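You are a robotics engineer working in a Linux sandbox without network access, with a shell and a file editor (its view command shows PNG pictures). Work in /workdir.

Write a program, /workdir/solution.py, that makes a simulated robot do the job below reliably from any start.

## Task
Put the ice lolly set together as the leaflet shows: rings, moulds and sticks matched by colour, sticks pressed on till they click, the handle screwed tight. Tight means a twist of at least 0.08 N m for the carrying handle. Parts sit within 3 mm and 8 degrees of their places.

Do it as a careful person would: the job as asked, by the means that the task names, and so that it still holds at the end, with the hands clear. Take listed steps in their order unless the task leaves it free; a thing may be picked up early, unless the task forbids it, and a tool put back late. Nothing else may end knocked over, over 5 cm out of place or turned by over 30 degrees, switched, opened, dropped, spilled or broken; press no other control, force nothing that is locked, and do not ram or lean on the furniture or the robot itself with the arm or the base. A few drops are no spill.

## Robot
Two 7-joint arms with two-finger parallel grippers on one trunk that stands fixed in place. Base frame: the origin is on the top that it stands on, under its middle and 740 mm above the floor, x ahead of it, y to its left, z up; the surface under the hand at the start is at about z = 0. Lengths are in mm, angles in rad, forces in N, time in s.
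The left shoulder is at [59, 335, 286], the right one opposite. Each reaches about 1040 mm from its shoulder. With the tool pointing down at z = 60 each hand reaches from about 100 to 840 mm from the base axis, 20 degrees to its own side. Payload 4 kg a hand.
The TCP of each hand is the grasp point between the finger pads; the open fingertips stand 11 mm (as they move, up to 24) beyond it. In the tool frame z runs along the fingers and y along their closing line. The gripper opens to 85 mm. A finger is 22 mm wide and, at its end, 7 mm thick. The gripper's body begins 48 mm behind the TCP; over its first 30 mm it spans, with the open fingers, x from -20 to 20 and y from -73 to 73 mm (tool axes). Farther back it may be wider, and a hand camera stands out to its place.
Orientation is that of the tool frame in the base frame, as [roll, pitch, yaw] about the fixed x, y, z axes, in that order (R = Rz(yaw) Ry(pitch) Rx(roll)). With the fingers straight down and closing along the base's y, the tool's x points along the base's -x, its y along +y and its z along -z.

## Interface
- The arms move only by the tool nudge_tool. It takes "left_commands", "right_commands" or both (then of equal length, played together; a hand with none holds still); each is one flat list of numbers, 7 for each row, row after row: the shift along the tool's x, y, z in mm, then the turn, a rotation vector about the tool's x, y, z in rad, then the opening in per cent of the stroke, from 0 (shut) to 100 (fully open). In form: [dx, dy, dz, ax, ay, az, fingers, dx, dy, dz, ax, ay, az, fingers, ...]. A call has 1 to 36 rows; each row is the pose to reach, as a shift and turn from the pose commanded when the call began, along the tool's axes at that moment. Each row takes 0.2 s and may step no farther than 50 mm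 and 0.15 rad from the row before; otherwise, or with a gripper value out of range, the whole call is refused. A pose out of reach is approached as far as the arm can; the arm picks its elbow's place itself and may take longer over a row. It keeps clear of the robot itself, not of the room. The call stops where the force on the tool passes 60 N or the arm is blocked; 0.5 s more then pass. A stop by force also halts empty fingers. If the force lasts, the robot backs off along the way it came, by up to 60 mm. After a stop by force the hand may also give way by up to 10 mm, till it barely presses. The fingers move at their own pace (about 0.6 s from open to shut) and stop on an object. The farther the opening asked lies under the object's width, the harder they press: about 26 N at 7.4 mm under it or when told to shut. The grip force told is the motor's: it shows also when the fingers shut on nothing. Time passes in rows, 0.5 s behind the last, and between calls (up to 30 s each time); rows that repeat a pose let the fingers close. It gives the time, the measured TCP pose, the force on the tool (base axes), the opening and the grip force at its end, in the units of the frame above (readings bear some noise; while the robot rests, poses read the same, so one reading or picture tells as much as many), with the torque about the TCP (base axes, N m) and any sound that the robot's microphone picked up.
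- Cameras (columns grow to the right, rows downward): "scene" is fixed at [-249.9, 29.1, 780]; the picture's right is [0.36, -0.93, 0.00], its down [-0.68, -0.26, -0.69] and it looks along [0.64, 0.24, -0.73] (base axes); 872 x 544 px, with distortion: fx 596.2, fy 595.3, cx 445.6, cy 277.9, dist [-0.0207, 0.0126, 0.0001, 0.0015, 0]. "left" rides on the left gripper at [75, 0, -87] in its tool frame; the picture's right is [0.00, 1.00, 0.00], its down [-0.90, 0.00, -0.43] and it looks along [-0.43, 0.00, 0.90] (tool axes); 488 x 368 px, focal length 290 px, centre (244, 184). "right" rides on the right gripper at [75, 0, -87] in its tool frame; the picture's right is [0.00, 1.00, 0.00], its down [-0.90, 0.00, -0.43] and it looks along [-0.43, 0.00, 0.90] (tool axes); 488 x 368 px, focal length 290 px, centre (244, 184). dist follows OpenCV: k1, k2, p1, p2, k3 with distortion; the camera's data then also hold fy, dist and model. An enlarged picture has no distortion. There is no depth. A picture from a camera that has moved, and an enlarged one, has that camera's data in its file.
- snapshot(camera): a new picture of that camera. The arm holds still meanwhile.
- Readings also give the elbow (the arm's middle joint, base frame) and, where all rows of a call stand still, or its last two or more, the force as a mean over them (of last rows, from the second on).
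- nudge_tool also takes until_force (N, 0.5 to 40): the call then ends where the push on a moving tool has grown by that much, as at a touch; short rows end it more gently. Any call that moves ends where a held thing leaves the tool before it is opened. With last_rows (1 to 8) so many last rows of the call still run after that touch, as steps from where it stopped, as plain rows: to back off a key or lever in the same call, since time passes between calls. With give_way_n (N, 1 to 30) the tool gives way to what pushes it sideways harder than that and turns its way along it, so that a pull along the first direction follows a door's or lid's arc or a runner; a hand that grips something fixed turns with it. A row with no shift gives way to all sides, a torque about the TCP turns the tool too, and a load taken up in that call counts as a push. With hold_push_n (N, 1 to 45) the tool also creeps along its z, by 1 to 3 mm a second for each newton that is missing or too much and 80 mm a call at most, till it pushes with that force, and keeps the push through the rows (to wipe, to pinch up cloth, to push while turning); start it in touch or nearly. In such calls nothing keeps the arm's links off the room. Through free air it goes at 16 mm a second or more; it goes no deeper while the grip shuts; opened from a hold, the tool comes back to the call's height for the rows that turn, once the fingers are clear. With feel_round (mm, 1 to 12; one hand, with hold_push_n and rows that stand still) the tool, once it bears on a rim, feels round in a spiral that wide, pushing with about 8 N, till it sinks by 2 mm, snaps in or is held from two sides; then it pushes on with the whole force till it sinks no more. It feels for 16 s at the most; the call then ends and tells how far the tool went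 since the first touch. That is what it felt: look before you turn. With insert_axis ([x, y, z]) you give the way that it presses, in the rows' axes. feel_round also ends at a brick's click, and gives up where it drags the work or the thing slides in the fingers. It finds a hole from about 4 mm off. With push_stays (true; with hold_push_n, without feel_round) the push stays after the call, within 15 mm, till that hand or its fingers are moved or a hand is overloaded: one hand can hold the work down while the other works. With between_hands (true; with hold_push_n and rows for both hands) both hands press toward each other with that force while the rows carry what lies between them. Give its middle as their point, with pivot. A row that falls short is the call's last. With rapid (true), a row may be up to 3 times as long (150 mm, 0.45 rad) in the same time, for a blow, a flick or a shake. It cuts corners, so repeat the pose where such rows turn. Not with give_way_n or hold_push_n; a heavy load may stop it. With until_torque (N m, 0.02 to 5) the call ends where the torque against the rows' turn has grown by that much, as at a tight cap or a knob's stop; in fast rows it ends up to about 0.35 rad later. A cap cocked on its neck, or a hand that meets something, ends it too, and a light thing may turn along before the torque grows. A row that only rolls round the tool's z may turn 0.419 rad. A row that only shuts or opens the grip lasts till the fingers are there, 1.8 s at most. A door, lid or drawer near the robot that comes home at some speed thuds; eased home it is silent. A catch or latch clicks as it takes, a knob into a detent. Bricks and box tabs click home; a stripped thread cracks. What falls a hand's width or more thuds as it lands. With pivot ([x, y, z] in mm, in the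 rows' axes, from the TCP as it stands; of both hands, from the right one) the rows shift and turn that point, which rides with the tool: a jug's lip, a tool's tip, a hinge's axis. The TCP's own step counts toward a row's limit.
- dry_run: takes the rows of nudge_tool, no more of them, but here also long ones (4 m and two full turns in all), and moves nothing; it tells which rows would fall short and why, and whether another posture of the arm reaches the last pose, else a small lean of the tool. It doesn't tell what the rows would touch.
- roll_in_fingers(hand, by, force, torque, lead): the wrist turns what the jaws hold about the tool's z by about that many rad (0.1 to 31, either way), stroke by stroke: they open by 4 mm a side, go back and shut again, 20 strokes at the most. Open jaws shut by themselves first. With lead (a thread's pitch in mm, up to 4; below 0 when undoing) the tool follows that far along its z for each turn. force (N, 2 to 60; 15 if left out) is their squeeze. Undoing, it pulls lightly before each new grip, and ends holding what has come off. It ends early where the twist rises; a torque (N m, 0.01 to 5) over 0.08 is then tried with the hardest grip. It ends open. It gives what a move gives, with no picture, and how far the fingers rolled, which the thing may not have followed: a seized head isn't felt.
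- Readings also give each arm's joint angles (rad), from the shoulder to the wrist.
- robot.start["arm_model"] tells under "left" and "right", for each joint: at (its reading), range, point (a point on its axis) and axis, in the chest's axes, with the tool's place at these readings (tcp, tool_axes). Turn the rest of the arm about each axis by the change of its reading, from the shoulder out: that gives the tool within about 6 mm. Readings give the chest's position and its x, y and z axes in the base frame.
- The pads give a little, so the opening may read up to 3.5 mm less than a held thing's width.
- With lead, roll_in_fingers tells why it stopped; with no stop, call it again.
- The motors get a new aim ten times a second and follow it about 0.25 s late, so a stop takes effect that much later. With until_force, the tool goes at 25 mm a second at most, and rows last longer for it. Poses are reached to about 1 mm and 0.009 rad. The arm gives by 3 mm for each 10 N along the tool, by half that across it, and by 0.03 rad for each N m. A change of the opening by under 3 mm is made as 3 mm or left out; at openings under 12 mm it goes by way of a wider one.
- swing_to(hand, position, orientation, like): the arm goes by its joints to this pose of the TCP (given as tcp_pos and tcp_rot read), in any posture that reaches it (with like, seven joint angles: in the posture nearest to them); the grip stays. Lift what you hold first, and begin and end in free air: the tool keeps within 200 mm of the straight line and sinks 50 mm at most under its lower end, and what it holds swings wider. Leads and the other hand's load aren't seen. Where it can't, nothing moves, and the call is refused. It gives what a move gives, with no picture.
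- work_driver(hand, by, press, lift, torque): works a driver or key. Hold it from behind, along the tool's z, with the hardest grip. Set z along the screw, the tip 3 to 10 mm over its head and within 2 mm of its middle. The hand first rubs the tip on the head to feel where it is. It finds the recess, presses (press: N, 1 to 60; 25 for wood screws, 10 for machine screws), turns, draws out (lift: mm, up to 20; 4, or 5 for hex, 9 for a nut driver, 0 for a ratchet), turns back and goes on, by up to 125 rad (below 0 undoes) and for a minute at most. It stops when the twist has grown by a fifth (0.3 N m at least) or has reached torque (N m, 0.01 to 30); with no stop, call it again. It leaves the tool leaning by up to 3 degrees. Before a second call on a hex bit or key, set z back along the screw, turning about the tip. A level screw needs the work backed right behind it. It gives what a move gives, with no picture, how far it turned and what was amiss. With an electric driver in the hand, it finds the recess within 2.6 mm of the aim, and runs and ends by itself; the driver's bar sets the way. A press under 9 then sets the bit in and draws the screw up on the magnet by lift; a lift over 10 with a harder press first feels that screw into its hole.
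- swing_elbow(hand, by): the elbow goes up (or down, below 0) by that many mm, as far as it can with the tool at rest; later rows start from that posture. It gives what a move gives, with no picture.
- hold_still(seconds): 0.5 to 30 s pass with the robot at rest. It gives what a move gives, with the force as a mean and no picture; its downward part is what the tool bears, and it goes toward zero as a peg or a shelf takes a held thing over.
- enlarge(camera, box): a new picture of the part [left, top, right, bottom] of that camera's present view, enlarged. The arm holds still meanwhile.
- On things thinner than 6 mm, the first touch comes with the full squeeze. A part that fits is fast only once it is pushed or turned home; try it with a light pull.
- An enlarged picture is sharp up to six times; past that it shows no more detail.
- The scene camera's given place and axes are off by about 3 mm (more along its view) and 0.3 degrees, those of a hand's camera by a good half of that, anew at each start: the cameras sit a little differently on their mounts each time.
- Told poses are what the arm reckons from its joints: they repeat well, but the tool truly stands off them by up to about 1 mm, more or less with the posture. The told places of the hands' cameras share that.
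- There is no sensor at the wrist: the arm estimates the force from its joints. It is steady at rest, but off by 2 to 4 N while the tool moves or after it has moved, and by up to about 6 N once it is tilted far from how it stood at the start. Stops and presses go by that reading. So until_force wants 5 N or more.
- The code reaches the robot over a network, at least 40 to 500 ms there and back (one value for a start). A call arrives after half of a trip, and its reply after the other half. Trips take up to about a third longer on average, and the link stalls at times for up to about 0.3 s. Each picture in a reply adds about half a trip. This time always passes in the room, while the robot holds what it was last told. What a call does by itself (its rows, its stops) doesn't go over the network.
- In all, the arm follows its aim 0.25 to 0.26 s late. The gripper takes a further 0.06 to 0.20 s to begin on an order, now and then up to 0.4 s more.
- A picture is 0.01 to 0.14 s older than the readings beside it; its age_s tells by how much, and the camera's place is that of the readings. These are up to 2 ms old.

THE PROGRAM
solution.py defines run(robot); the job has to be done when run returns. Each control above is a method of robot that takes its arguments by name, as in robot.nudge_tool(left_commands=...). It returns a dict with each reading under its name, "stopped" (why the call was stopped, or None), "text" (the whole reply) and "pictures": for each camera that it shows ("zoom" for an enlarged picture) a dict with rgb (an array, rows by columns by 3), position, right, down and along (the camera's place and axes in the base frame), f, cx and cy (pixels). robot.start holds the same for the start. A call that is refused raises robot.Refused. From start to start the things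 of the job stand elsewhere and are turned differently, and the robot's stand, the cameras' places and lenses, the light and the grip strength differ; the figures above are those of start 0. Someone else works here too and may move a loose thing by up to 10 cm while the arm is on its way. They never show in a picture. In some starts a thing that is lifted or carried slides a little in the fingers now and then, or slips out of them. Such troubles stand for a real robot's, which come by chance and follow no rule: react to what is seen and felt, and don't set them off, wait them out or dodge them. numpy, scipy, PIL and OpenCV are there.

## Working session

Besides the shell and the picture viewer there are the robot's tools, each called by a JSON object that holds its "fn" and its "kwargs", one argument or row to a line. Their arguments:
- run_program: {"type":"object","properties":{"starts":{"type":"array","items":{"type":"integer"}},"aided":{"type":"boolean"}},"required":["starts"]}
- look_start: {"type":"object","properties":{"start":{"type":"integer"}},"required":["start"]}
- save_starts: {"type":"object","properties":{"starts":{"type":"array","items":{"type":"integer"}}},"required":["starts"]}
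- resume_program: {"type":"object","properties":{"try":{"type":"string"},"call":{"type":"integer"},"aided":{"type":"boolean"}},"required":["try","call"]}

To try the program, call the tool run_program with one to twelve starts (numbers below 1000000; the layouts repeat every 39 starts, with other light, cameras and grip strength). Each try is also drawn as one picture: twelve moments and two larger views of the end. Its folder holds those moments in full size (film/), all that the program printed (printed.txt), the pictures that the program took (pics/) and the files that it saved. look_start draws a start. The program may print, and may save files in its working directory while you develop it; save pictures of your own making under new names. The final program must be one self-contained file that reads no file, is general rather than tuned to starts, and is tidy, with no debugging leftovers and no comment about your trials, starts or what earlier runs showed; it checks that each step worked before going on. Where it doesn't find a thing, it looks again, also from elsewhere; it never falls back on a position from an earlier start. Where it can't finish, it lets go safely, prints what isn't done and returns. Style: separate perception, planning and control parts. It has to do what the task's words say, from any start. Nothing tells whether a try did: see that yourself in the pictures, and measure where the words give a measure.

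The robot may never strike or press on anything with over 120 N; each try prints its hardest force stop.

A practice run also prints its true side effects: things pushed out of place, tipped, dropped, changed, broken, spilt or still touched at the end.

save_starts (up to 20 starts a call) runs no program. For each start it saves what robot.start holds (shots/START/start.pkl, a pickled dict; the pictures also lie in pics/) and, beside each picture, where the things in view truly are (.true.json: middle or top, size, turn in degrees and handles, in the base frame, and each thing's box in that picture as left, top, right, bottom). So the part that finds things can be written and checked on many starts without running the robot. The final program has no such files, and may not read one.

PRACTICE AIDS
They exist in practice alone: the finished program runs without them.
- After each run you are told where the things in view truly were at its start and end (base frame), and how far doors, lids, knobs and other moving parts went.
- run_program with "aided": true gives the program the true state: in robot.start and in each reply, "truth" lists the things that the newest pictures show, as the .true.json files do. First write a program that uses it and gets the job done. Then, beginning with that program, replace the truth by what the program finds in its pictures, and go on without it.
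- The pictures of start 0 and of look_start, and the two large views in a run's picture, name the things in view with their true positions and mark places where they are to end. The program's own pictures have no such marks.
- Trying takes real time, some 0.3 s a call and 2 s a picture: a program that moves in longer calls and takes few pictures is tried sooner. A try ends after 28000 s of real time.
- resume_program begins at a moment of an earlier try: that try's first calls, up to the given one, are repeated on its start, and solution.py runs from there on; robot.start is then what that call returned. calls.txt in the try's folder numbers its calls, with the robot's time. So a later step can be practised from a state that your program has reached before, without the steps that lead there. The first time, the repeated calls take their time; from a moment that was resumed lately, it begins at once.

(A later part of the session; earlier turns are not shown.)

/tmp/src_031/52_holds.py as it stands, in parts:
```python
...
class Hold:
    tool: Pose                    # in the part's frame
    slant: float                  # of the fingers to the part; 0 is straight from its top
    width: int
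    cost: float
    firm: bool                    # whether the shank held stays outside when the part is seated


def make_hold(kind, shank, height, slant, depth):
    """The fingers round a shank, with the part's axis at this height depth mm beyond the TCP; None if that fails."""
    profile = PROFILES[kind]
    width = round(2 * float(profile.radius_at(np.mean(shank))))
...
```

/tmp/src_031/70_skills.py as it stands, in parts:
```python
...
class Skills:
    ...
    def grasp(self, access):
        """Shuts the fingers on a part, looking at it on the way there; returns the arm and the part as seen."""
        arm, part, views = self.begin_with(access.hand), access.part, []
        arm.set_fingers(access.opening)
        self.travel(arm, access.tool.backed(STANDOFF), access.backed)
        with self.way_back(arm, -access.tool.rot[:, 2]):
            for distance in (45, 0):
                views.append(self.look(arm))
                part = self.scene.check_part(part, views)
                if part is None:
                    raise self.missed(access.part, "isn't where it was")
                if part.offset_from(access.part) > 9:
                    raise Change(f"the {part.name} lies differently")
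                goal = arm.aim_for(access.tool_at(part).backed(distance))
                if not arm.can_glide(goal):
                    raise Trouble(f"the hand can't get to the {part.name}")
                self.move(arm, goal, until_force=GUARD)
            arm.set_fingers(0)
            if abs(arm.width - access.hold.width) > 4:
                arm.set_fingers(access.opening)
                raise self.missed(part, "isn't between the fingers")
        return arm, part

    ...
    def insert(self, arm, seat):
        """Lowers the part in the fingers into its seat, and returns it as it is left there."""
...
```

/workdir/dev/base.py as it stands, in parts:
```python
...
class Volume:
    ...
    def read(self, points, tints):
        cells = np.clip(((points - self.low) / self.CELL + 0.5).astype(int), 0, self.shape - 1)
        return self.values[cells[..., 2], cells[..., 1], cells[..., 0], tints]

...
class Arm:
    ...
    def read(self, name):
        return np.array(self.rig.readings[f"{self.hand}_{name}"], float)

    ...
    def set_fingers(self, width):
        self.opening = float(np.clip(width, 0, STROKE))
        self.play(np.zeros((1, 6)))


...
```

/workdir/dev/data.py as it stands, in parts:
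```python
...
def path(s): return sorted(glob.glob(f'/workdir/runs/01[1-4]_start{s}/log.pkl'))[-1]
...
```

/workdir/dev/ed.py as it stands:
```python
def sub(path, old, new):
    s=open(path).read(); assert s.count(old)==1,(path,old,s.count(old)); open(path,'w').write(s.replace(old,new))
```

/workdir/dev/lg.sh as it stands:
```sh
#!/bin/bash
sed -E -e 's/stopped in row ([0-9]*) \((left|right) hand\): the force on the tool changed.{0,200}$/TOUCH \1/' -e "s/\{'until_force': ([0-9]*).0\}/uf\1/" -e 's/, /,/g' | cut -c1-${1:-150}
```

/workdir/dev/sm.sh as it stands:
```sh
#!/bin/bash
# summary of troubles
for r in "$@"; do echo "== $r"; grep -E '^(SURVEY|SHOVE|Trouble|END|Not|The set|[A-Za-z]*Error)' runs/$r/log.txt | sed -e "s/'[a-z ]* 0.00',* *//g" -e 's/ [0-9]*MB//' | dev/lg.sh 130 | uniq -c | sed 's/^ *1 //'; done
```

{"fn": "run_program", "kwargs": {
  "starts": [92,93,95,96,98,99,101,102],
  "aided": true
}}

```text
start 92: the program ran to its end; ended at 1359 s after 614 calls; force stops 0; side effects: none; picture: runs/031_start92/film.png
truly, at the start (base frame, mm): lolly stand middle [334.0, 300.0, 22.0], turned -159.0 degrees; lolly mould middle [496.0, 399.0, 47.0], turned -137.0 degrees; lolly mould middle [501.0, 499.0, 47.0], turned -137.0 degrees; lolly mould middle [544.0, 348.0, 47.0], turned -137.0 degrees; lolly mould middle [448.0, 450.0, 47.0], turned -137.0 degrees; lolly mould middle [597.0, 397.0, 47.0], turned -137.0 degrees; lolly mould middle [549.0, 448.0, 47.0], turned -137.0 degrees; lolly stick middle [152.0, 152.0, 59.0], turned -135.0 degrees; lolly stick middle [251.0, 53.0, 59.0], turned -135.0 degrees; lolly stick middle [251.0, 152.0, 59.0], turned -135.0 degrees; lolly stick middle [411.0, 165.0, 23.0], turned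 101.0 degrees; lolly stick middle [202.0, 201.0, 59.0], turned -135.0 degrees; lolly stick middle [202.0, 102.0, 59.0], turned -135.0 degrees; carrying handle middle [188.0, 41.0, 22.0], turned 24.0 degrees; mould board middle [522.0, 424.0, 12.0], turned -137.0 degrees; lolly leaflet middle [593.0, 82.0, 133.0], turned -132.0 degrees
truly, at the end (base frame, mm): lolly stand middle [334.0, 300.0, 22.0], turned -159.0 degrees; lolly mould middle [278.0, 278.0, 49.0], turned -107.0 degrees; lolly mould middle [324.0, 240.0, 49.0], turned -137.0 degrees; lolly mould middle [287.0, 337.0, 49.0], turned -42.0 degrees; lolly mould middle [390.0, 321.0, 49.0], turned -168.0 degrees; lolly mould middle [343.0, 359.0, 49.0], turned 164.0 degrees; lolly mould middle [380.0, 262.0, 49.0], turned -144.0 degrees; lolly stick middle [278.0, 278.0, 82.0], turned 180.0 degrees; lolly stick middle [343.0, 359.0, 82.0], turned -120.0 degrees; lolly stick middle [287.0, 337.0, 82.0], turned -120.0 degrees; lolly stick middle [390.0, 321.0, 82.0], turned 41.0 degrees; lolly stick middle [324.0, 240.0, 82.0], turned -150.0 degrees; lolly stick middle [380.0, 262.0, 82.0], turned -109.0 degrees; carrying handle middle [334.0, 300.0, 96.0], turned 44.0 degrees

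start 93: the program ran to its end; ended at 1059 s after 539 calls; force stops 0; side effects: none; picture: runs/031_start93/film.png
truly, at the start (base frame, mm): lolly stand middle [379.0, 318.0, 22.0], turned 58.0 degrees; lolly mould middle [494.0, 466.0, 47.0], turned -135.0 degrees; lolly mould middle [496.0, 566.0, 47.0], turned -135.0 degrees; lolly mould middle [506.0, 373.0, 39.0], turned 47.0 degrees; lolly mould middle [445.0, 515.0, 47.0], turned -135.0 degrees; lolly mould middle [595.0, 467.0, 47.0], turned -135.0 degrees; lolly mould middle [545.0, 517.0, 47.0], turned -135.0 degrees; lolly stick middle [118.0, 203.0, 31.0], turned -43.0 degrees; lolly stick middle [239.0, 122.0, 59.0], turned -139.0 degrees; lolly stick middle [245.0, 221.0, 59.0], turned -139.0 degrees; lolly stick middle [291.0, 168.0, 59.0], turned -139.0 degrees; lolly stick middle [178.0, 370.0, 23.0], turned -79.0 degrees; lolly stick middle [193.0, 174.0, 59.0], turned -139.0 degrees; carrying handle middle [87.0, 128.0, 18.0], turned -154.0 degrees; lolly leaflet middle [547.0, 122.0, 133.0], turned -141.0 degrees; mould board middle [520.0, 491.0, 12.0], turned -135.0 degrees
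truly, at the end (base frame, mm): lolly stand middle [380.0, 315.0, 22.0], turned 53.0 degrees; lolly mould middle [344.0, 267.0, 49.0], turned -139.0 degrees; lolly mould middle [403.0, 260.0, 49.0], turned 146.0 degrees; lolly mould middle [439.0, 309.0, 49.0], turned 53.0 degrees; lolly mould middle [416.0, 363.0, 49.0], turned 176.0 degrees; lolly mould middle [356.0, 371.0, 49.0], turned 159.0 degrees; lolly mould middle [320.0, 322.0, 49.0], turned -125.0 degrees; lolly stick middle [416.0, 363.0, 82.0], turned 93.0 degrees; lolly stick middle [403.0, 260.0, 82.0], turned -128.0 degrees; lolly stick middle [439.0, 309.0, 82.0], turned -98.0 degrees; lolly stick middle [344.0, 267.0, 82.0], turned -127.0 degrees; lolly stick middle [356.0, 371.0, 82.0], turned -10.0 degrees; lolly stick middle [320.0, 322.0, 82.0], turned 141.0 degrees; carrying handle middle [380.0, 315.0, 96.0], turned -174.0 degrees

start 95: the program ran to its end; ended at 1273 s after 619 calls; force stops 0; side effects: none; picture: runs/031_start95/film.png
truly, at the start (base frame, mm): lolly stand middle [300.0, 327.0, 22.0], turned -125.0 degrees; lolly mould middle [494.0, 395.0, 47.0], turned -135.0 degrees; lolly mould middle [496.0, 496.0, 47.0], turned -135.0 degrees; lolly mould middle [544.0, 346.0, 47.0], turned -135.0 degrees; lolly mould middle [426.0, 512.0, 39.0], turned -179.0 degrees; lolly mould middle [595.0, 397.0, 47.0], turned -135.0 degrees; lolly mould middle [545.0, 446.0, 47.0], turned -135.0 degrees; lolly stick middle [152.0, 152.0, 59.0], turned -135.0 degrees; lolly stick middle [265.0, -13.0, 23.0], turned -83.0 degrees; lolly stick middle [251.0, 152.0, 59.0], turned -135.0 degrees; lolly stick middle [354.0, 47.0, 24.0], turned 55.0 degrees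; lolly stick middle [143.0, 252.0, 23.0], turned -115.0 degrees; lolly stick middle [202.0, 102.0, 59.0], turned -135.0 degrees; carrying handle middle [95.0, 70.0, 18.0], turned -179.0 degrees; lolly leaflet middle [563.0, 80.0, 133.0], turned -134.0 degrees; mould board middle [520.0, 421.0, 12.0], turned -135.0 degrees
truly, at the end (base frame, mm): lolly stand middle [300.0, 327.0, 22.0], turned -125.0 degrees; lolly mould middle [265.0, 278.0, 49.0], turned 44.0 degrees; lolly mould middle [326.0, 272.0, 49.0], turned -91.0 degrees; lolly mould middle [359.0, 322.0, 49.0], turned 180.0 degrees; lolly mould middle [335.0, 376.0, 49.0], turned -163.0 degrees; lolly mould middle [275.0, 382.0, 49.0], turned 60.0 degrees; lolly mould middle [240.0, 332.0, 49.0], turned 14.0 degrees; lolly stick middle [265.0, 278.0, 82.0], turned -121.0 degrees; lolly stick middle [326.0, 272.0, 82.0], turned -9.0 degrees; lolly stick middle [240.0, 332.0, 82.0], turned 165.0 degrees; lolly stick middle [335.0, 376.0, 82.0], turned -162.0 degrees; lolly stick middle [275.0, 382.0, 82.0], turned -41.0 degrees; lolly stick middle [359.0, 322.0, 82.0], turned -60.0 degrees; carrying handle middle [300.0, 327.0, 96.0], turned -128.0 degrees

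start 96: the program ran to its end; ended at 1161 s after 567 calls; force stops 0; side effects: none; picture: runs/031_start96/film.png
truly, at the start (base frame, mm): lolly stand middle [282.0, 106.0, 22.0], turned -94.0 degrees; lolly mould middle [320.0, 278.0, 47.0], turned -90.0 degrees; lolly mould middle [250.0, 350.0, 47.0], turned -90.0 degrees; lolly mould middle [390.0, 278.0, 47.0], turned -90.0 degrees; lolly mould middle [250.0, 278.0, 47.0], turned -90.0 degrees; lolly mould middle [390.0, 350.0, 47.0], turned -90.0 degrees; lolly mould middle [320.0, 350.0, 47.0], turned -90.0 degrees; lolly stick middle [250.0, -135.0, 59.0], turned -90.0 degrees; lolly stick middle [390.0, -135.0, 59.0], turned -90.0 degrees; lolly stick middle [337.0, 10.0, 23.0], turned 95.0 degrees; lolly stick middle [390.0, -65.0, 59.0], turned -90.0 degrees; lolly stick middle [170.0, -98.0, 23.0], turned 165.0 degrees; lolly stick middle [378.0, -183.0, 31.0], turned 17.0 degrees; carrying handle middle [340.0, -253.0, 17.0], turned -95.0 degrees; lolly leaflet middle [571.0, 53.0, 133.0], turned -86.0 degrees; mould board middle [320.0, 314.0, 12.0], turned -90.0 degrees
truly, at the end (base frame, mm): lolly stand middle [281.0, 106.0, 22.0], turned -95.0 degrees; lolly mould middle [286.0, 166.0, 49.0], turned -135.0 degrees; lolly mould middle [232.0, 141.0, 49.0], turned -121.0 degrees; lolly mould middle [275.0, 46.0, 49.0], turned -45.0 degrees; lolly mould middle [330.0, 72.0, 49.0], turned -151.0 degrees; lolly mould middle [227.0, 82.0, 49.0], turned 149.0 degrees; lolly stick middle [286.0, 166.0, 82.0], turned -30.0 degrees; lolly stick middle [330.0, 72.0, 82.0], turned -46.0 degrees; lolly stick middle [227.0, 82.0, 82.0], turned -94.0 degrees; lolly stick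 middle [275.0, 46.0, 82.0], turned -60.0 degrees; lolly stick middle [232.0, 141.0, 82.0], turned 67.0 degrees; lolly stick middle [335.0, 132.0, 82.0], turned 72.0 degrees; carrying handle middle [281.0, 106.0, 96.0], turned -60.0 degrees; stick board middle [320.0, -135.0, 30.0], turned -90.0 degrees

start 98: the program ran to its end; ended at 925 s after 498 calls; force stops 0; side effects: none; picture: runs/031_start98/film.png
truly, at the start (base frame, mm): lolly stand middle [345.0, 230.0, 22.0], turned -130.0 degrees; lolly mould middle [459.0, 360.0, 47.0], turned -135.0 degrees; lolly mould middle [460.0, 460.0, 47.0], turned -135.0 degrees; lolly mould middle [508.0, 310.0, 47.0], turned -135.0 degrees; lolly mould middle [364.0, 451.0, 39.0], turned -23.0 degrees; lolly mould middle [559.0, 361.0, 47.0], turned -135.0 degrees; lolly mould middle [510.0, 411.0, 47.0], turned -135.0 degrees; lolly stick middle [117.0, 117.0, 59.0], turned -135.0 degrees; lolly stick middle [216.0, 18.0, 59.0], turned -135.0 degrees; lolly stick middle [216.0, 117.0, 59.0], turned -135.0 degrees; lolly stick middle [265.0, 67.0, 59.0], turned -135.0 degrees; lolly stick middle [123.0, 249.0, 23.0], turned -150.0 degrees; lolly stick middle [166.0, 67.0, 59.0], turned -135.0 degrees; carrying handle middle [107.0, 46.0, 22.0], turned 133.0 degrees; mould board middle [484.0, 385.0, 12.0], turned -135.0 degrees; lolly leaflet middle [600.0, 136.0, 133.0], turned -127.0 degrees
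truly, at the end (base frame, mm): lolly stand middle [345.0, 230.0, 22.0], turned -130.0 degrees; lolly mould middle [307.0, 183.0, 49.0], turned -129.0 degrees; lolly mould middle [324.0, 286.0, 49.0], turned -134.0 degrees; lolly mould middle [404.0, 220.0, 49.0], turned -164.0 degrees; lolly mould middle [383.0, 276.0, 49.0], turned -86.0 degrees; lolly mould middle [365.0, 174.0, 49.0], turned 166.0 degrees; lolly mould middle [287.0, 240.0, 49.0], turned 88.0 degrees; lolly stick middle [307.0, 183.0, 82.0], turned -165.0 degrees; lolly stick middle [365.0, 174.0, 82.0], turned -164.0 degrees; lolly stick middle [404.0, 220.0, 82.0], turned -178.0 degrees; lolly stick middle [383.0, 276.0, 82.0], turned -120.0 degrees; lolly stick middle [324.0, 286.0, 82.0], turned -57.0 degrees; lolly stick middle [287.0, 240.0, 82.0], turned -120.0 degrees; carrying handle middle [345.0, 230.0, 96.0], turned -112.0 degrees

start 99: the program ran to its end; ended at 1048 s after 541 calls; force stops 0; side effects: none; picture: runs/031_start99/film.png
truly, at the start (base frame, mm): lolly stand middle [400.0, 384.0, 22.0], turned -105.0 degrees; lolly mould middle [600.0, 431.0, 47.0], turned -135.0 degrees; lolly mould middle [532.0, 598.0, 17.0], turned 39.0 degrees; lolly mould middle [650.0, 381.0, 47.0], turned -135.0 degrees; lolly mould middle [551.0, 480.0, 47.0], turned -135.0 degrees; lolly mould middle [701.0, 432.0, 47.0], turned -135.0 degrees; lolly mould middle [651.0, 481.0, 47.0], turned -135.0 degrees; lolly stick middle [200.0, 174.0, 31.0], turned 165.0 degrees; lolly stick middle [338.0, 55.0, 31.0], turned 120.0 degrees; lolly stick middle [357.0, 187.0, 59.0], turned -135.0 degrees; lolly stick middle [455.0, 81.0, 22.0], turned 57.0 degrees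; lolly stick middle [308.0, 237.0, 59.0], turned -135.0 degrees; lolly stick middle [308.0, 138.0, 59.0], turned -135.0 degrees; carrying handle middle [210.0, 51.0, 18.0], turned -118.0 degrees; mould board middle [626.0, 456.0, 12.0], turned -135.0 degrees; stick board middle [308.0, 138.0, 30.0], turned -135.0 degrees
truly, at the end (base frame, mm): lolly stand middle [402.0, 385.0, 22.0], turned -103.0 degrees; lolly mould middle [415.0, 443.0, 49.0], turned -164.0 degrees; lolly mould middle [358.0, 426.0, 49.0], turned 71.0 degrees; lolly mould middle [459.0, 402.0, 49.0], turned -179.0 degrees; lolly mould middle [388.0, 326.0, 49.0], turned 167.0 degrees; lolly mould middle [445.0, 343.0, 49.0], turned 137.0 degrees; lolly mould middle [345.0, 367.0, 49.0], turned 152.0 degrees; lolly stick middle [388.0, 326.0, 82.0], turned 168.0 degrees; lolly stick middle [358.0, 426.0, 82.0], turned 110.0 degrees; lolly stick middle [459.0, 402.0, 82.0], turned -119.0 degrees; lolly stick middle [415.0, 443.0, 82.0], turned 171.0 degrees; lolly stick middle [445.0, 343.0, 82.0], turned -104.0 degrees; lolly stick middle [345.0, 367.0, 82.0], turned -89.0 degrees; carrying handle middle [402.0, 385.0, 96.0], turned -24.0 degrees; blue t-shirt middle [22.0, -188.0, 32.0], its own corners (two of the hem, then the upper outer ends) [[-30.0, -247.0, 1.0], [15.0, -190.0, 1.0], [127.0, -223.0, 1.0], [-71.0, -172.0, 1.0]], the middle of its top edge [97.0, -144.0, 5.0], 20% lying open

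start 101: the program ran to its end; ended at 1579 s after 721 calls; force stops 0; side effects: none; picture: runs/031_start101/film.png
truly, at the start (base frame, mm): lolly stand middle [332.0, 325.0, 22.0], turned -40.0 degrees; lolly mould middle [494.0, 395.0, 47.0], turned -135.0 degrees; lolly mould middle [496.0, 496.0, 47.0], turned -135.0 degrees; lolly mould middle [544.0, 346.0, 47.0], turned -135.0 degrees; lolly mould middle [385.0, 470.0, 39.0], turned -21.0 degrees; lolly mould middle [595.0, 397.0, 47.0], turned -135.0 degrees; lolly mould middle [545.0, 446.0, 47.0], turned -135.0 degrees; lolly stick middle [152.0, 152.0, 59.0], turned -135.0 degrees; lolly stick middle [251.0, 53.0, 59.0], turned -135.0 degrees; lolly stick middle [299.0, 216.0, 17.0], turned -125.0 degrees; lolly stick middle [457.0, 125.0, 18.0], turned -63.0 degrees; lolly stick middle [104.0, 240.0, 23.0], turned 129.0 degrees; lolly stick middle [202.0, 102.0, 59.0], turned -135.0 degrees; carrying handle middle [153.0, 21.0, 17.0], turned 179.0 degrees; mould board middle [520.0, 421.0, 12.0], turned -135.0 degrees; stick board middle [202.0, 102.0, 30.0], turned -135.0 degrees
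truly, at the end (base frame, mm): lolly stand middle [331.0, 327.0, 22.0], turned -40.0 degrees; lolly mould middle [378.0, 288.0, 49.0], turned -179.0 degrees; lolly mould middle [388.0, 348.0, 49.0], turned -180.0 degrees; lolly mould middle [342.0, 386.0, 49.0], turned -90.0 degrees; lolly mould middle [286.0, 365.0, 49.0], turned -70.0 degrees; lolly mould middle [276.0, 306.0, 49.0], turned -105.0 degrees; lolly mould middle [321.0, 267.0, 49.0], turned -120.0 degrees; lolly stick middle [378.0, 288.0, 82.0], turned 136.0 degrees; lolly stick middle [388.0, 348.0, 82.0], turned -120.0 degrees; lolly stick middle [321.0, 267.0, 82.0], turned -56.0 degrees; lolly stick middle [286.0, 365.0, 82.0], turned 159.0 degrees; lolly stick middle [276.0, 306.0, 82.0], turned 64.0 degrees; lolly stick middle [342.0, 386.0, 82.0], turned -134.0 degrees; carrying handle middle [331.0, 327.0, 96.0], turned -139.0 degrees

start 102: the program ran to its end; ended at 898 s after 494 calls; force stops 0; side effects: none; picture: runs/031_start102/film.png
truly, at the start (base frame, mm): lolly stand middle [314.0, 296.0, 22.0], turned 142.0 degrees; lolly mould middle [494.0, 395.0, 47.0], turned -135.0 degrees; lolly mould middle [496.0, 496.0, 47.0], turned -135.0 degrees; lolly mould middle [544.0, 346.0, 47.0], turned -135.0 degrees; lolly mould middle [373.0, 439.0, 39.0], turned 99.0 degrees; lolly mould middle [595.0, 397.0, 47.0], turned -135.0 degrees; lolly mould middle [545.0, 446.0, 47.0], turned -135.0 degrees; lolly stick middle [152.0, 152.0, 59.0], turned -135.0 degrees; lolly stick middle [251.0, 53.0, 59.0], turned -135.0 degrees; lolly stick middle [251.0, 152.0, 59.0], turned -135.0 degrees; lolly stick middle [406.0, 248.0, 23.0], turned 48.0 degrees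; lolly stick middle [202.0, 201.0, 59.0], turned -135.0 degrees; lolly stick middle [202.0, 102.0, 59.0], turned -135.0 degrees; carrying handle middle [183.0, 34.0, 22.0], turned -55.0 degrees; mould board middle [520.0, 421.0, 12.0], turned -135.0 degrees; lolly leaflet middle [555.0, 75.0, 133.0], turned -135.0 degrees
truly, at the end (base frame, mm): lolly stand middle [314.0, 297.0, 22.0], turned 141.0 degrees; lolly mould middle [361.0, 260.0, 49.0], turned -136.0 degrees; lolly mould middle [370.0, 319.0, 49.0], turned -136.0 degrees; lolly mould middle [323.0, 357.0, 49.0], turned -92.0 degrees; lolly mould middle [268.0, 336.0, 49.0], turned 21.0 degrees; lolly mould middle [258.0, 276.0, 49.0], turned -103.0 degrees; lolly mould middle [304.0, 238.0, 49.0], turned 134.0 degrees; lolly stick middle [361.0, 260.0, 82.0], turned 163.0 degrees; lolly stick middle [370.0, 319.0, 82.0], turned -76.0 degrees; lolly stick middle [304.0, 238.0, 82.0], turned -121.0 degrees; lolly stick middle [268.0, 336.0, 82.0], turned -68.0 degrees; lolly stick middle [258.0, 276.0, 82.0], turned -149.0 degrees; lolly stick middle [323.0, 357.0, 82.0], turned -137.0 degrees; carrying handle middle [314.0, 297.0, 96.0], turned -56.0 degrees
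```

```bash
cd /workdir; dev/sm.sh $(ls runs | grep ^031); grep -c feel_round runs/031*/log.txt
```

```text
== 031_start101
SURVEY 73s (43s) True 13 seated 0 []
Trouble: the green stick has slid in the fingers
Trouble: the handle isn't between the fingers
SURVEY 930s (40s) True 13 seated 12 []
Trouble: the handle isn't between the fingers
SURVEY 1092s (41s) True 13 seated 12 []
SHOVE 1092s (3s) ('handle','right',array([112., 51., 37.]),array([ 66.,-38.,  0.]),np.float64(2.7))
SURVEY 1257s (33s) True 13 seated 12 []
Trouble: the handle has slid in the fingers
The set is put together.
END 1579s cpu 290s
== 031_start102
SURVEY 68s (43s) True 13 seated 0 []
The set is put together.
END 898s cpu 116s
== 031_start92
SURVEY 78s (45s) True 13 seated 0 []
Trouble: the blue mould slipped out of the fingers
SURVEY 256s (53s) True 13 seated 0 []
Trouble: the handle slipped out of the fingers
SURVEY 1049s (38s) True 13 seated 12 []
The set is put together.
END 1359s cpu 211s
== 031_start93
SURVEY 71s (44s) True 13 seated 0 []
Trouble: the red stick has slid in the fingers
Trouble: the green stick lies differently
Trouble: the handle has slid in the fingers
The set is put together.
END 1059s cpu 216s
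== 031_start95
SURVEY 76s (43s) True 13 seated 0 []
Trouble: the green stick isn't where it was put
SURVEY 625s (42s) True 13 seated 8 []
The set is put together.
END 1273s cpu 177s
== 031_start96
SURVEY 84s (43s) True 13 seated 0 []
Trouble: the green stick lies differently
The set is put together.
END 1160s cpu 186s
== 031_start98
SURVEY 72s (45s) True 13 seated 0 []
The set is put together.
END 925s cpu 138s
== 031_start99
SURVEY 73s (42s) True 13 seated 0 []
The set is put together.
END 1048s cpu 138s
runs/031_start101/log.txt:1
runs/031_start102/log.txt:1
runs/031_start92/log.txt:1
runs/031_start93/log.txt:0
runs/031_start95/log.txt:0
runs/031_start96/log.txt:1
runs/031_start98/log.txt:0
runs/031_start99/log.txt:1
```

View /workdir/runs/031_start96/film.png

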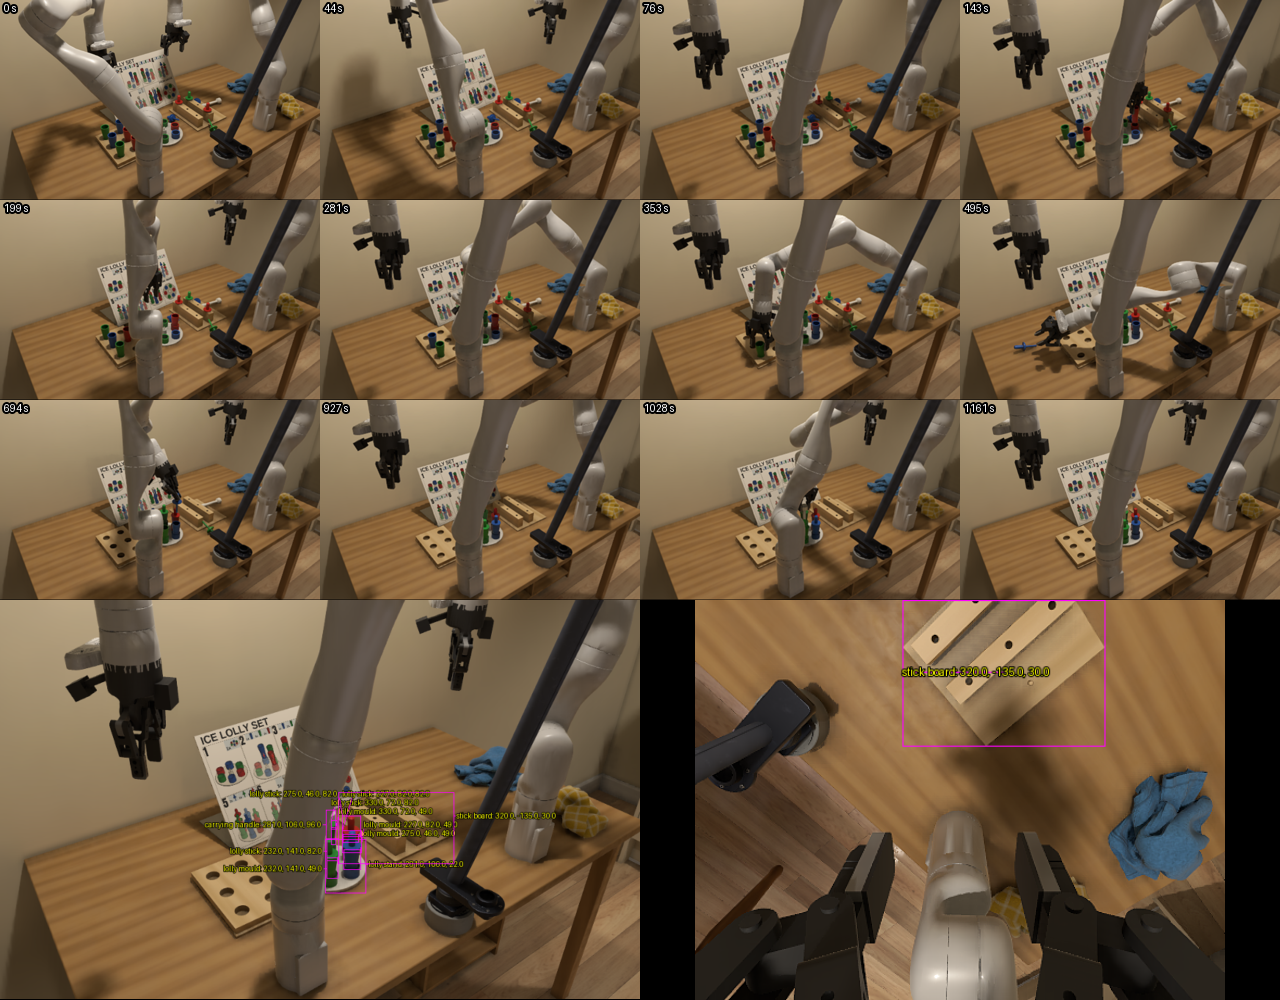

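```bash
cd /workdir && f(){ grep -v -e ' swing ' -e shows | sed -e 's/stopped in row/ROW/' -e 's/the force on the tool changed.*//' | cut -c1-165; }; grep -B22 "isn't between" runs/031_start101/log.txt | f | grep -v "nudge . .* w [0-9.]*$" ; echo; grep -B16 "isn't where it was put" runs/031_start95/log.txt | f; grep -h feel_round runs/031*/log.txt | sed -e "s/'insert_axis.*\]}//" | cut -c1-230
```

```text
  held (1.1s) sup 0.8 foot [42.9 -0.6 86. ] moved [-0.6  0.2 -0.1] axis [-0.513 -0.005 -0.859] err [-1.2  0.2  0.9]
  stand True [331.1 324.9  -0.7] -40.7 sup 0.87 err [-0.9 -0.1 -0.7]
   #370 786s nudge l [281.5, 309.5, 130.9] F [-1.0, 3.3, 2.9] Mz 0.11 w 16.4 {'until_force': 22} heard: snap ROW 21 (left hand): 
  stand True [330.9 324.5  -1.2] -40.0 sup 0.93 err [-1.1 -0.5 -1.2]
  part green stick (0.6s) sup 0.0 moved [-0.1 -1.  -0.5] err [-1.5 -0.8 -0.4]
PLAN 789s (4s) handle [153.  21.  17.] tilt91 right slant-90 w14 open34 -> [360. -80.  13.] cost 1.5+0.1
  part handle (0.1s) sup 0.9 moved [-2.2  0.8  0.8] err [-2.   1.2  0.7]
   #380 806s nudge r [173.1, 21.4, 79.2] F [1.3, 1.5, -1.9] Mz 0.15 w 34.4 {'until_force': 12.0}
  part handle (0.1s) sup 0.9 moved [-0.1 -0.  -0.3] err [-2.1  1.2  0.4]
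   #383 809s nudge r [174.0, 21.4, 34.6] F [1.1, 1.9, -2.5] Mz 0.11 w 34.4 {'until_force': 12.0}
Trouble: the handle isn't between the fingers
--
SURVEY 930s (40s) True 13 seated 12 ['green mould 0.00', 'red mould 0.00', 'blue mould 0.00', 'red mould 0.00', 'blue mould 0.00', 'green mould 0.00', 'green stick 0
PLAN 930s (7s) handle [153.  20.  17.] tilt91 left slant-105 w14 open34 -> [380. 620.  13.] cost 1.3+0.5
  part handle (0.0s) sup 0.94 moved [-1.   0.6  0.6] err [-1.1  0.8  0.8]
   #442 976s nudge l [192.0, 21.4, 80.9] F [-0.6, 0.2, 2.3] Mz 0.15 w 34.9 {'until_force': 12.0}
  part handle (0.1s) sup 0.96 moved [ 0.3  0.  -0.3] err [-0.8  0.9  0.4]
   #445 978s nudge l [180.7, 21.1, 37.8] F [-0.7, 1.1, 0.4] Mz -0.07 w 34.9 {'until_force': 12.0}
Trouble: the handle isn't between the fingers

  part green stick (0.1s) sup 0.85 moved [-0.5  0.2  0.7] err [0.  0.7 0.2]
   #230 476s nudge l [289.2, -39.5, 28.8] F [-1.2, -0.9, 0.0] Mz 0.02 w 35.5 {'until_force': 12.0}
   #231 477s nudge l [289.4, -39.8, 29.5] F [-1.1, 0.8, 1.2] Mz 0.01 w 16.8
   #232 480s nudge l [289.4, -55.6, 82.3] F [-1.1, -1.0, -0.2] Mz -0.04 w 16.8 {'until_force': 20}
   #233 481s nudge l [289.1, -72.1, 135.5] F [-0.5, 1.4, 0.9] Mz 0.01 w 16.8
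  held (0.5s) sup 0.74 foot [-81.2  -0.7  -1.4] moved [ 0.4 -1.   0.3] axis [0.965 0.006 0.262] err [ 0.6 -0.3  0.5]
 onward (0s) green stick [266. -12.  23.] tilt111 left slant105 w15 open35 -> [280. 540.  18.] cost 0.0+1.3
  held (0.6s) sup 0.81 foot [-80.9  -0.1  -1. ] moved [0.4 0.6 0.4] axis [ 0.964 -0.002  0.266] err [ 0.4 -0.1 -0.6]
   #239 497s nudge l [303.6, 547.4, 69.9] F [-1.0, 1.9, -1.3] Mz 0.05 w 16.8 {'until_force': 12.0}
   #240 504s nudge l [304.3, 546.8, 43.8] F [-0.3, 1.5, 2.6] Mz -0.12 w 16.8 {'until_force': 5} ROW 29 (left hand): 
   #241 505s nudge l [303.7, 547.7, 43.8] F [-0.1, 1.1, 2.5] Mz 0.02 w 35.2
   #242 507s nudge l [246.0, 588.2, 128.6] F [-1.9, -1.0, 0.5] Mz 0.2 w 35.2
  part green stick (0.1s) NOT SEEN [  8.  -27.   -0.1]
Trouble: the green stick isn't where it was put
   #592 1373s nudge r [339.1, 313.6, 164.8] F [-1.0, 0.2, -0.3] Mz -0.18 w 31.2 {'hold_push_n': 7, 'feel_round': 7,  the right tool went since the first touch: [-1.4, 2.2, -9.1] stopped in row 3 (right hand): it sank and bears aga
   #355 686s nudge r [315.0, 277.8, 167.8] F [-4.5, -0.5, -2.0] Mz -0.33 w 31.3 {'hold_push_n': 7, 'feel_round': 7,  the right tool went since the first touch: [0.2, 1.5, -11.2] stopped in row 3 (right hand): it sank and bears aga
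   #484 1133s nudge r [338.4, 289.6, 166.6] F [-2.2, 0.1, 1.1] Mz -0.24 w 31.7 {'hold_push_n': 7, 'feel_round': 7,  the right tool went since the first touch: [-1.3, -0.4, -9.3] stopped in row 3 (right hand): it sank and bears aga
   #435 948s nudge r [289.4, 95.4, 165.1] F [1.3, 0.2, 0.9] Mz 0.16 w 32.0 {'hold_push_n': 7, 'feel_round': 7,  the right tool went since the first touch: [0.5, -2.4, -8.9] stopped in row 3 (right hand): it sank and bears again, o
   #413 852s nudge r [409.4, 369.0, 162.0] F [-0.5, -3.1, 0.0] Mz -0.55 w 31.2 {'hold_push_n': 7, 'feel_round': 7,  the right tool went since the first touch: [-0.8, 1.5, -10.3] stopped in row 3 (right hand): it sank and bears aga
```

```bash
cd /workdir && grep -B4 "isn't between" runs/031_start101/log.txt | cut -c1-200; grep -n "handle" runs/031_start101/log.txt | sed -n 8,30p | cut -c1-170; cat /tmp/m2.py; python3 /tmp/m2.py 031_start101 378 381 441 443
```

```text
   #383 809s nudge r [174.0, 21.4, 34.6] F [1.1, 1.9, -2.5] Mz 0.11 w 34.4 {'until_force': 12.0}
   #384 810s nudge r [174.0, 21.8, 34.6] F [0.9, 2.0, -2.5] Mz -0.03 w 18.8
   #385 811s nudge r [174.1, 21.8, 34.5] F [0.9, 2.1, -2.5] Mz -0.03 w 33.6
   #386 814s nudge r [172.7, 21.7, 143.6] F [-0.2, 1.6, -1.6] Mz -0.01 w 33.6
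Trouble: the handle isn't between the fingers
--
   #445 978s nudge l [180.7, 21.1, 37.8] F [-0.7, 1.1, 0.4] Mz -0.07 w 34.9 {'until_force': 12.0}
   #446 980s nudge l [180.8, 21.1, 37.9] F [-0.6, 0.8, 0.4] Mz -0.05 w 18.3
   #447 980s nudge l [180.8, 21.1, 37.8] F [-0.6, 1.0, 0.2] Mz -0.06 w 34.0
   #448 983s nudge l [208.5, 21.0, 144.3] F [0.1, 0.8, 1.2] Mz -0.1 w 34.0
Trouble: the handle isn't between the fingers
484:Trouble: the handle isn't between the fingers
530:SHOVE 1092s (3s) ('handle', 'right', array([112.,  51.,  37.]), array([ 66., -38.,   0.]), np.float64(2.7))
533:  part handle (0.1s) sup 0.68 moved [-0.4  0.3 -0.3] err [-1.6  0.1  0.7]
582:PLAN 1257s (2s) handle [158.  -9.  17.] tilt91 right slant-90 w20 open40 -> [360. -80.  13.] cost 0.9+0.5
585:  part handle (0.1s) sup 0.87 moved [-2.1  0.2  0.5] err [-1.9  0.6  0.8]
587:  part handle (0.1s) sup 0.89 moved [ 1.9  0.  -0.7] err [-0.   0.6  0.2]
593: onward (0s) handle [158.  -9.  17.] tilt91 right slant90 w20 open40 -> [360. -80.  13.] cost 0.0+0.8
600:  part handle (0.0s) sup 0.87 moved [0.9 2.5 0.2] err [-1.1  2.5  0.5]
601:PLAN 1322s (1s) handle [361. -78.  14.] tilt88 right slant-60 w31 open51 -> ('handle', 0) cost 0.6+1.1
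604:  part handle (0.1s) sup 0.94 moved [-0.1 -2.1 -0. ] err [-1.2  0.4  0.5]
606:  part handle (0.1s) sup 0.97 moved [0.1 0.2 0.8] err [-1.1  0.6  1.3]
612: onward (0s) handle [361. -78.  14.] tilt88 right slant60 w31 open51 -> ('handle', 0) cost 0.0+1.1
618:Trouble: the handle has slid in the fingers
619: onward (0s) handle [361. -78.  14.] tilt88 right slant52 w31 open51 -> ('handle', 0) cost 0.0+0.7
636:  shows ('handle', 0) True 0.84
637:  part handle (0.4s) sup 0.0 moved [-1.4  2.8 -0.2] err [-0.6  1.9 -0.3]
643:  shows ('handle', 0) True 0.85
644:  part handle (0.4s) sup 0.0 moved [ 0.8 -0.8 -0.2] err [ 0.3  1.1 -0.5]
647:  shows ('handle', 0) True 0.92
648:  part handle (0.9s) sup 0.0 moved [-0.2  0.  -0.2] err [ 0.1  1.1 -0.7]
import sys; sys.path.insert(0,'/workdir/dev')
import rp,numpy as np
from scipy.spatial.transform import Rotation as R
C=rp.load(sys.argv[1]); ns=[int(x) for x in sys.argv[2:]]
ns=[next(k for k in range(n,n+9) if C[k][0]=='snapshot') for n in ns]
rp.mont(C,ns,w=3)
for n in ns:
    h=C[n][1]['camera']; last=next(C[k][2] for k in range(n-1,0,-1) if C[k][0] in('nudge_tool','swing_to') and not isinstance(C[k][2],str))
    p=np.array(last[h+'_tcp_pos']); rot=R.from_euler('xyz',last[h+'_tcp_rot']).as_matrix()
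    print(n,p,'tooltilt',np.degrees(np.arccos(-rot[2,2])).round(1),[(t['name'][-6:],((np.array(t['centre'])-p)@rot).round(1).tolist(),t.get('tilt')) for t in C[n][2].get('truth') or [] if np.linalg.norm(np.array(t['centre'])-p)<75])
378 [175.   21.2 143.3] tooltilt 1.1 []
381 [173.1  21.4  79.2] tooltilt 1.5 [('handle', [-21.7, 0.6, 61.7], 91)]
443 [192.   21.4  80.9] tooltilt 14.5 [('handle', [-21.8, 1.2, 71.6], 91)]
443 [192.   21.4  80.9] tooltilt 14.5 [('handle', [-21.8, 1.2, 71.6], 91)]
```

View /workdir/v/a.png

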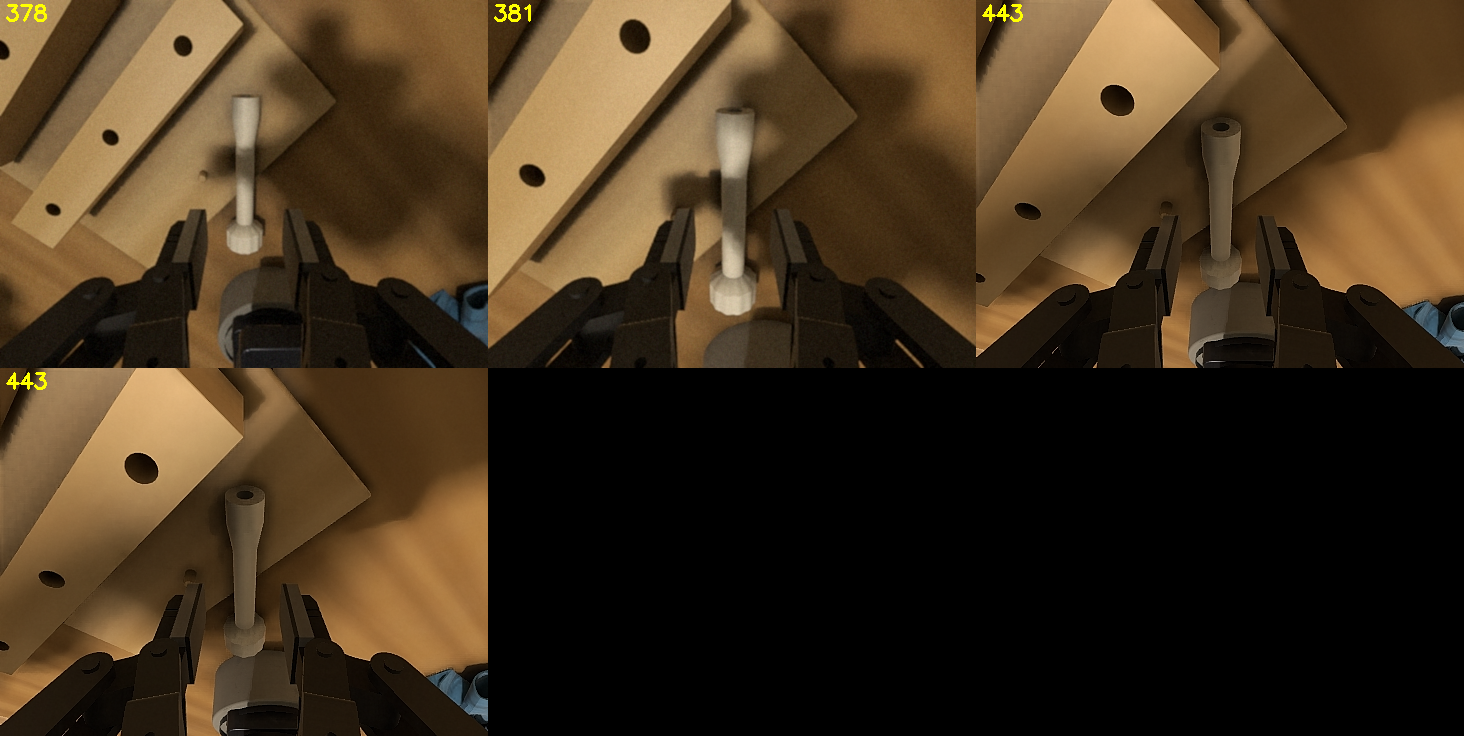

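```bash
cd /workdir && python3 - <<'E'
import glob,re,collections,numpy as np
D=collections.defaultdict(list)
for f in glob.glob('runs/0[23]*/log.txt'):
    L=open(f).read().split('\n'); plan=None; g=0
    for i,l in enumerate(L):
        m=re.match(r'PLAN.*\) (?:\w+ )?(mould|stick|handle) .* w(\d+) open',l)
        if l.startswith('PLAN'): plan=m and (m.group(1),int(m.group(2))); g=0
        elif plan and "'until_force': 12" in l and 'TOUCH' not in l and 'stopped' not in l:
            g+=1
            if g==2:
                w=re.search(r' w ([\d.]+)',L[i+1]); 
                if w and 'nudge' in L[i+1]: D[plan].append(float(w.group(1)))
                plan=None
        elif l.startswith('Trouble'): plan=None
for k,v in sorted(D.items()): v=np.sort(v); print(k,len(v),v if len(v)<25 else (v[:5],np.median(v),v[-5:]))
E
```

```text
('handle', 14) 12 [15.5 15.6 15.9 16.  16.  16.  16.3 16.3 16.5 17.7 18.3 18.8]
('handle', 20) 4 [19.5 19.6 19.6 19.8]
('handle', 31) 46 (array([31.2, 31.2, 31.2, 31.3, 31.3]), np.float64(31.6), array([32. , 32. , 32. , 32. , 32.1]))
('mould', 36) 229 (array([34.6, 34.6, 34.6, 34.6, 34.6]), np.float64(35.8), array([36.4, 36.4, 36.4, 36.4, 36.5]))
('stick', 8) 33 (array([0. , 7.9, 7.9, 7.9, 8. ]), np.float64(8.4), array([8.5, 8.5, 8.5, 8.5, 8.5]))
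('stick', 15) 254 (array([ 0. , 15.6, 15.9, 16. , 16. ]), np.float64(16.45), array([16.8, 16.8, 16.8, 16.8, 16.8]))
```

```bash
cd /workdir && python3 - <<'E'
import sys; sys.path.insert(0,'dev')
from ed import sub
sub('src/70_skills.py','''            arm.set_fingers(0)
            if abs(arm.width - access.hold.width) > 4:
                arm.set_fingers(access.opening)''','''            arm.set_fingers(0)
            if not access.hold.fits(arm.width):
                arm.set_fingers(access.opening)''')
sub('src/70_skills.py','''            if abs(arm.width - access.hold.width) > 4:
                break''','''            if not access.hold.fits(arm.width):
                break''')
sub('src/52_holds.py','''    firm: bool                    # whether the shank held stays outside when the part is seated
''','''    firm: bool                    # whether the shank held stays outside when the part is seated

    def fits(self, opening):
        """Whether fingers that stop at this opening have the shank, or a taper beside it, between them."""
        return -4 < opening - self.width < 6
''')
E
python3 dev/build.py; python3 dev/build.py dev/debug.py; grep -ho "heard: [a-z ,]*" runs/0[23]*/log.txt | sed 's/ stopped.*//' | sort | uniq -c
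```

```text
    211 heard: snap
      8 heard: thud
      1 heard: thud, thud
```

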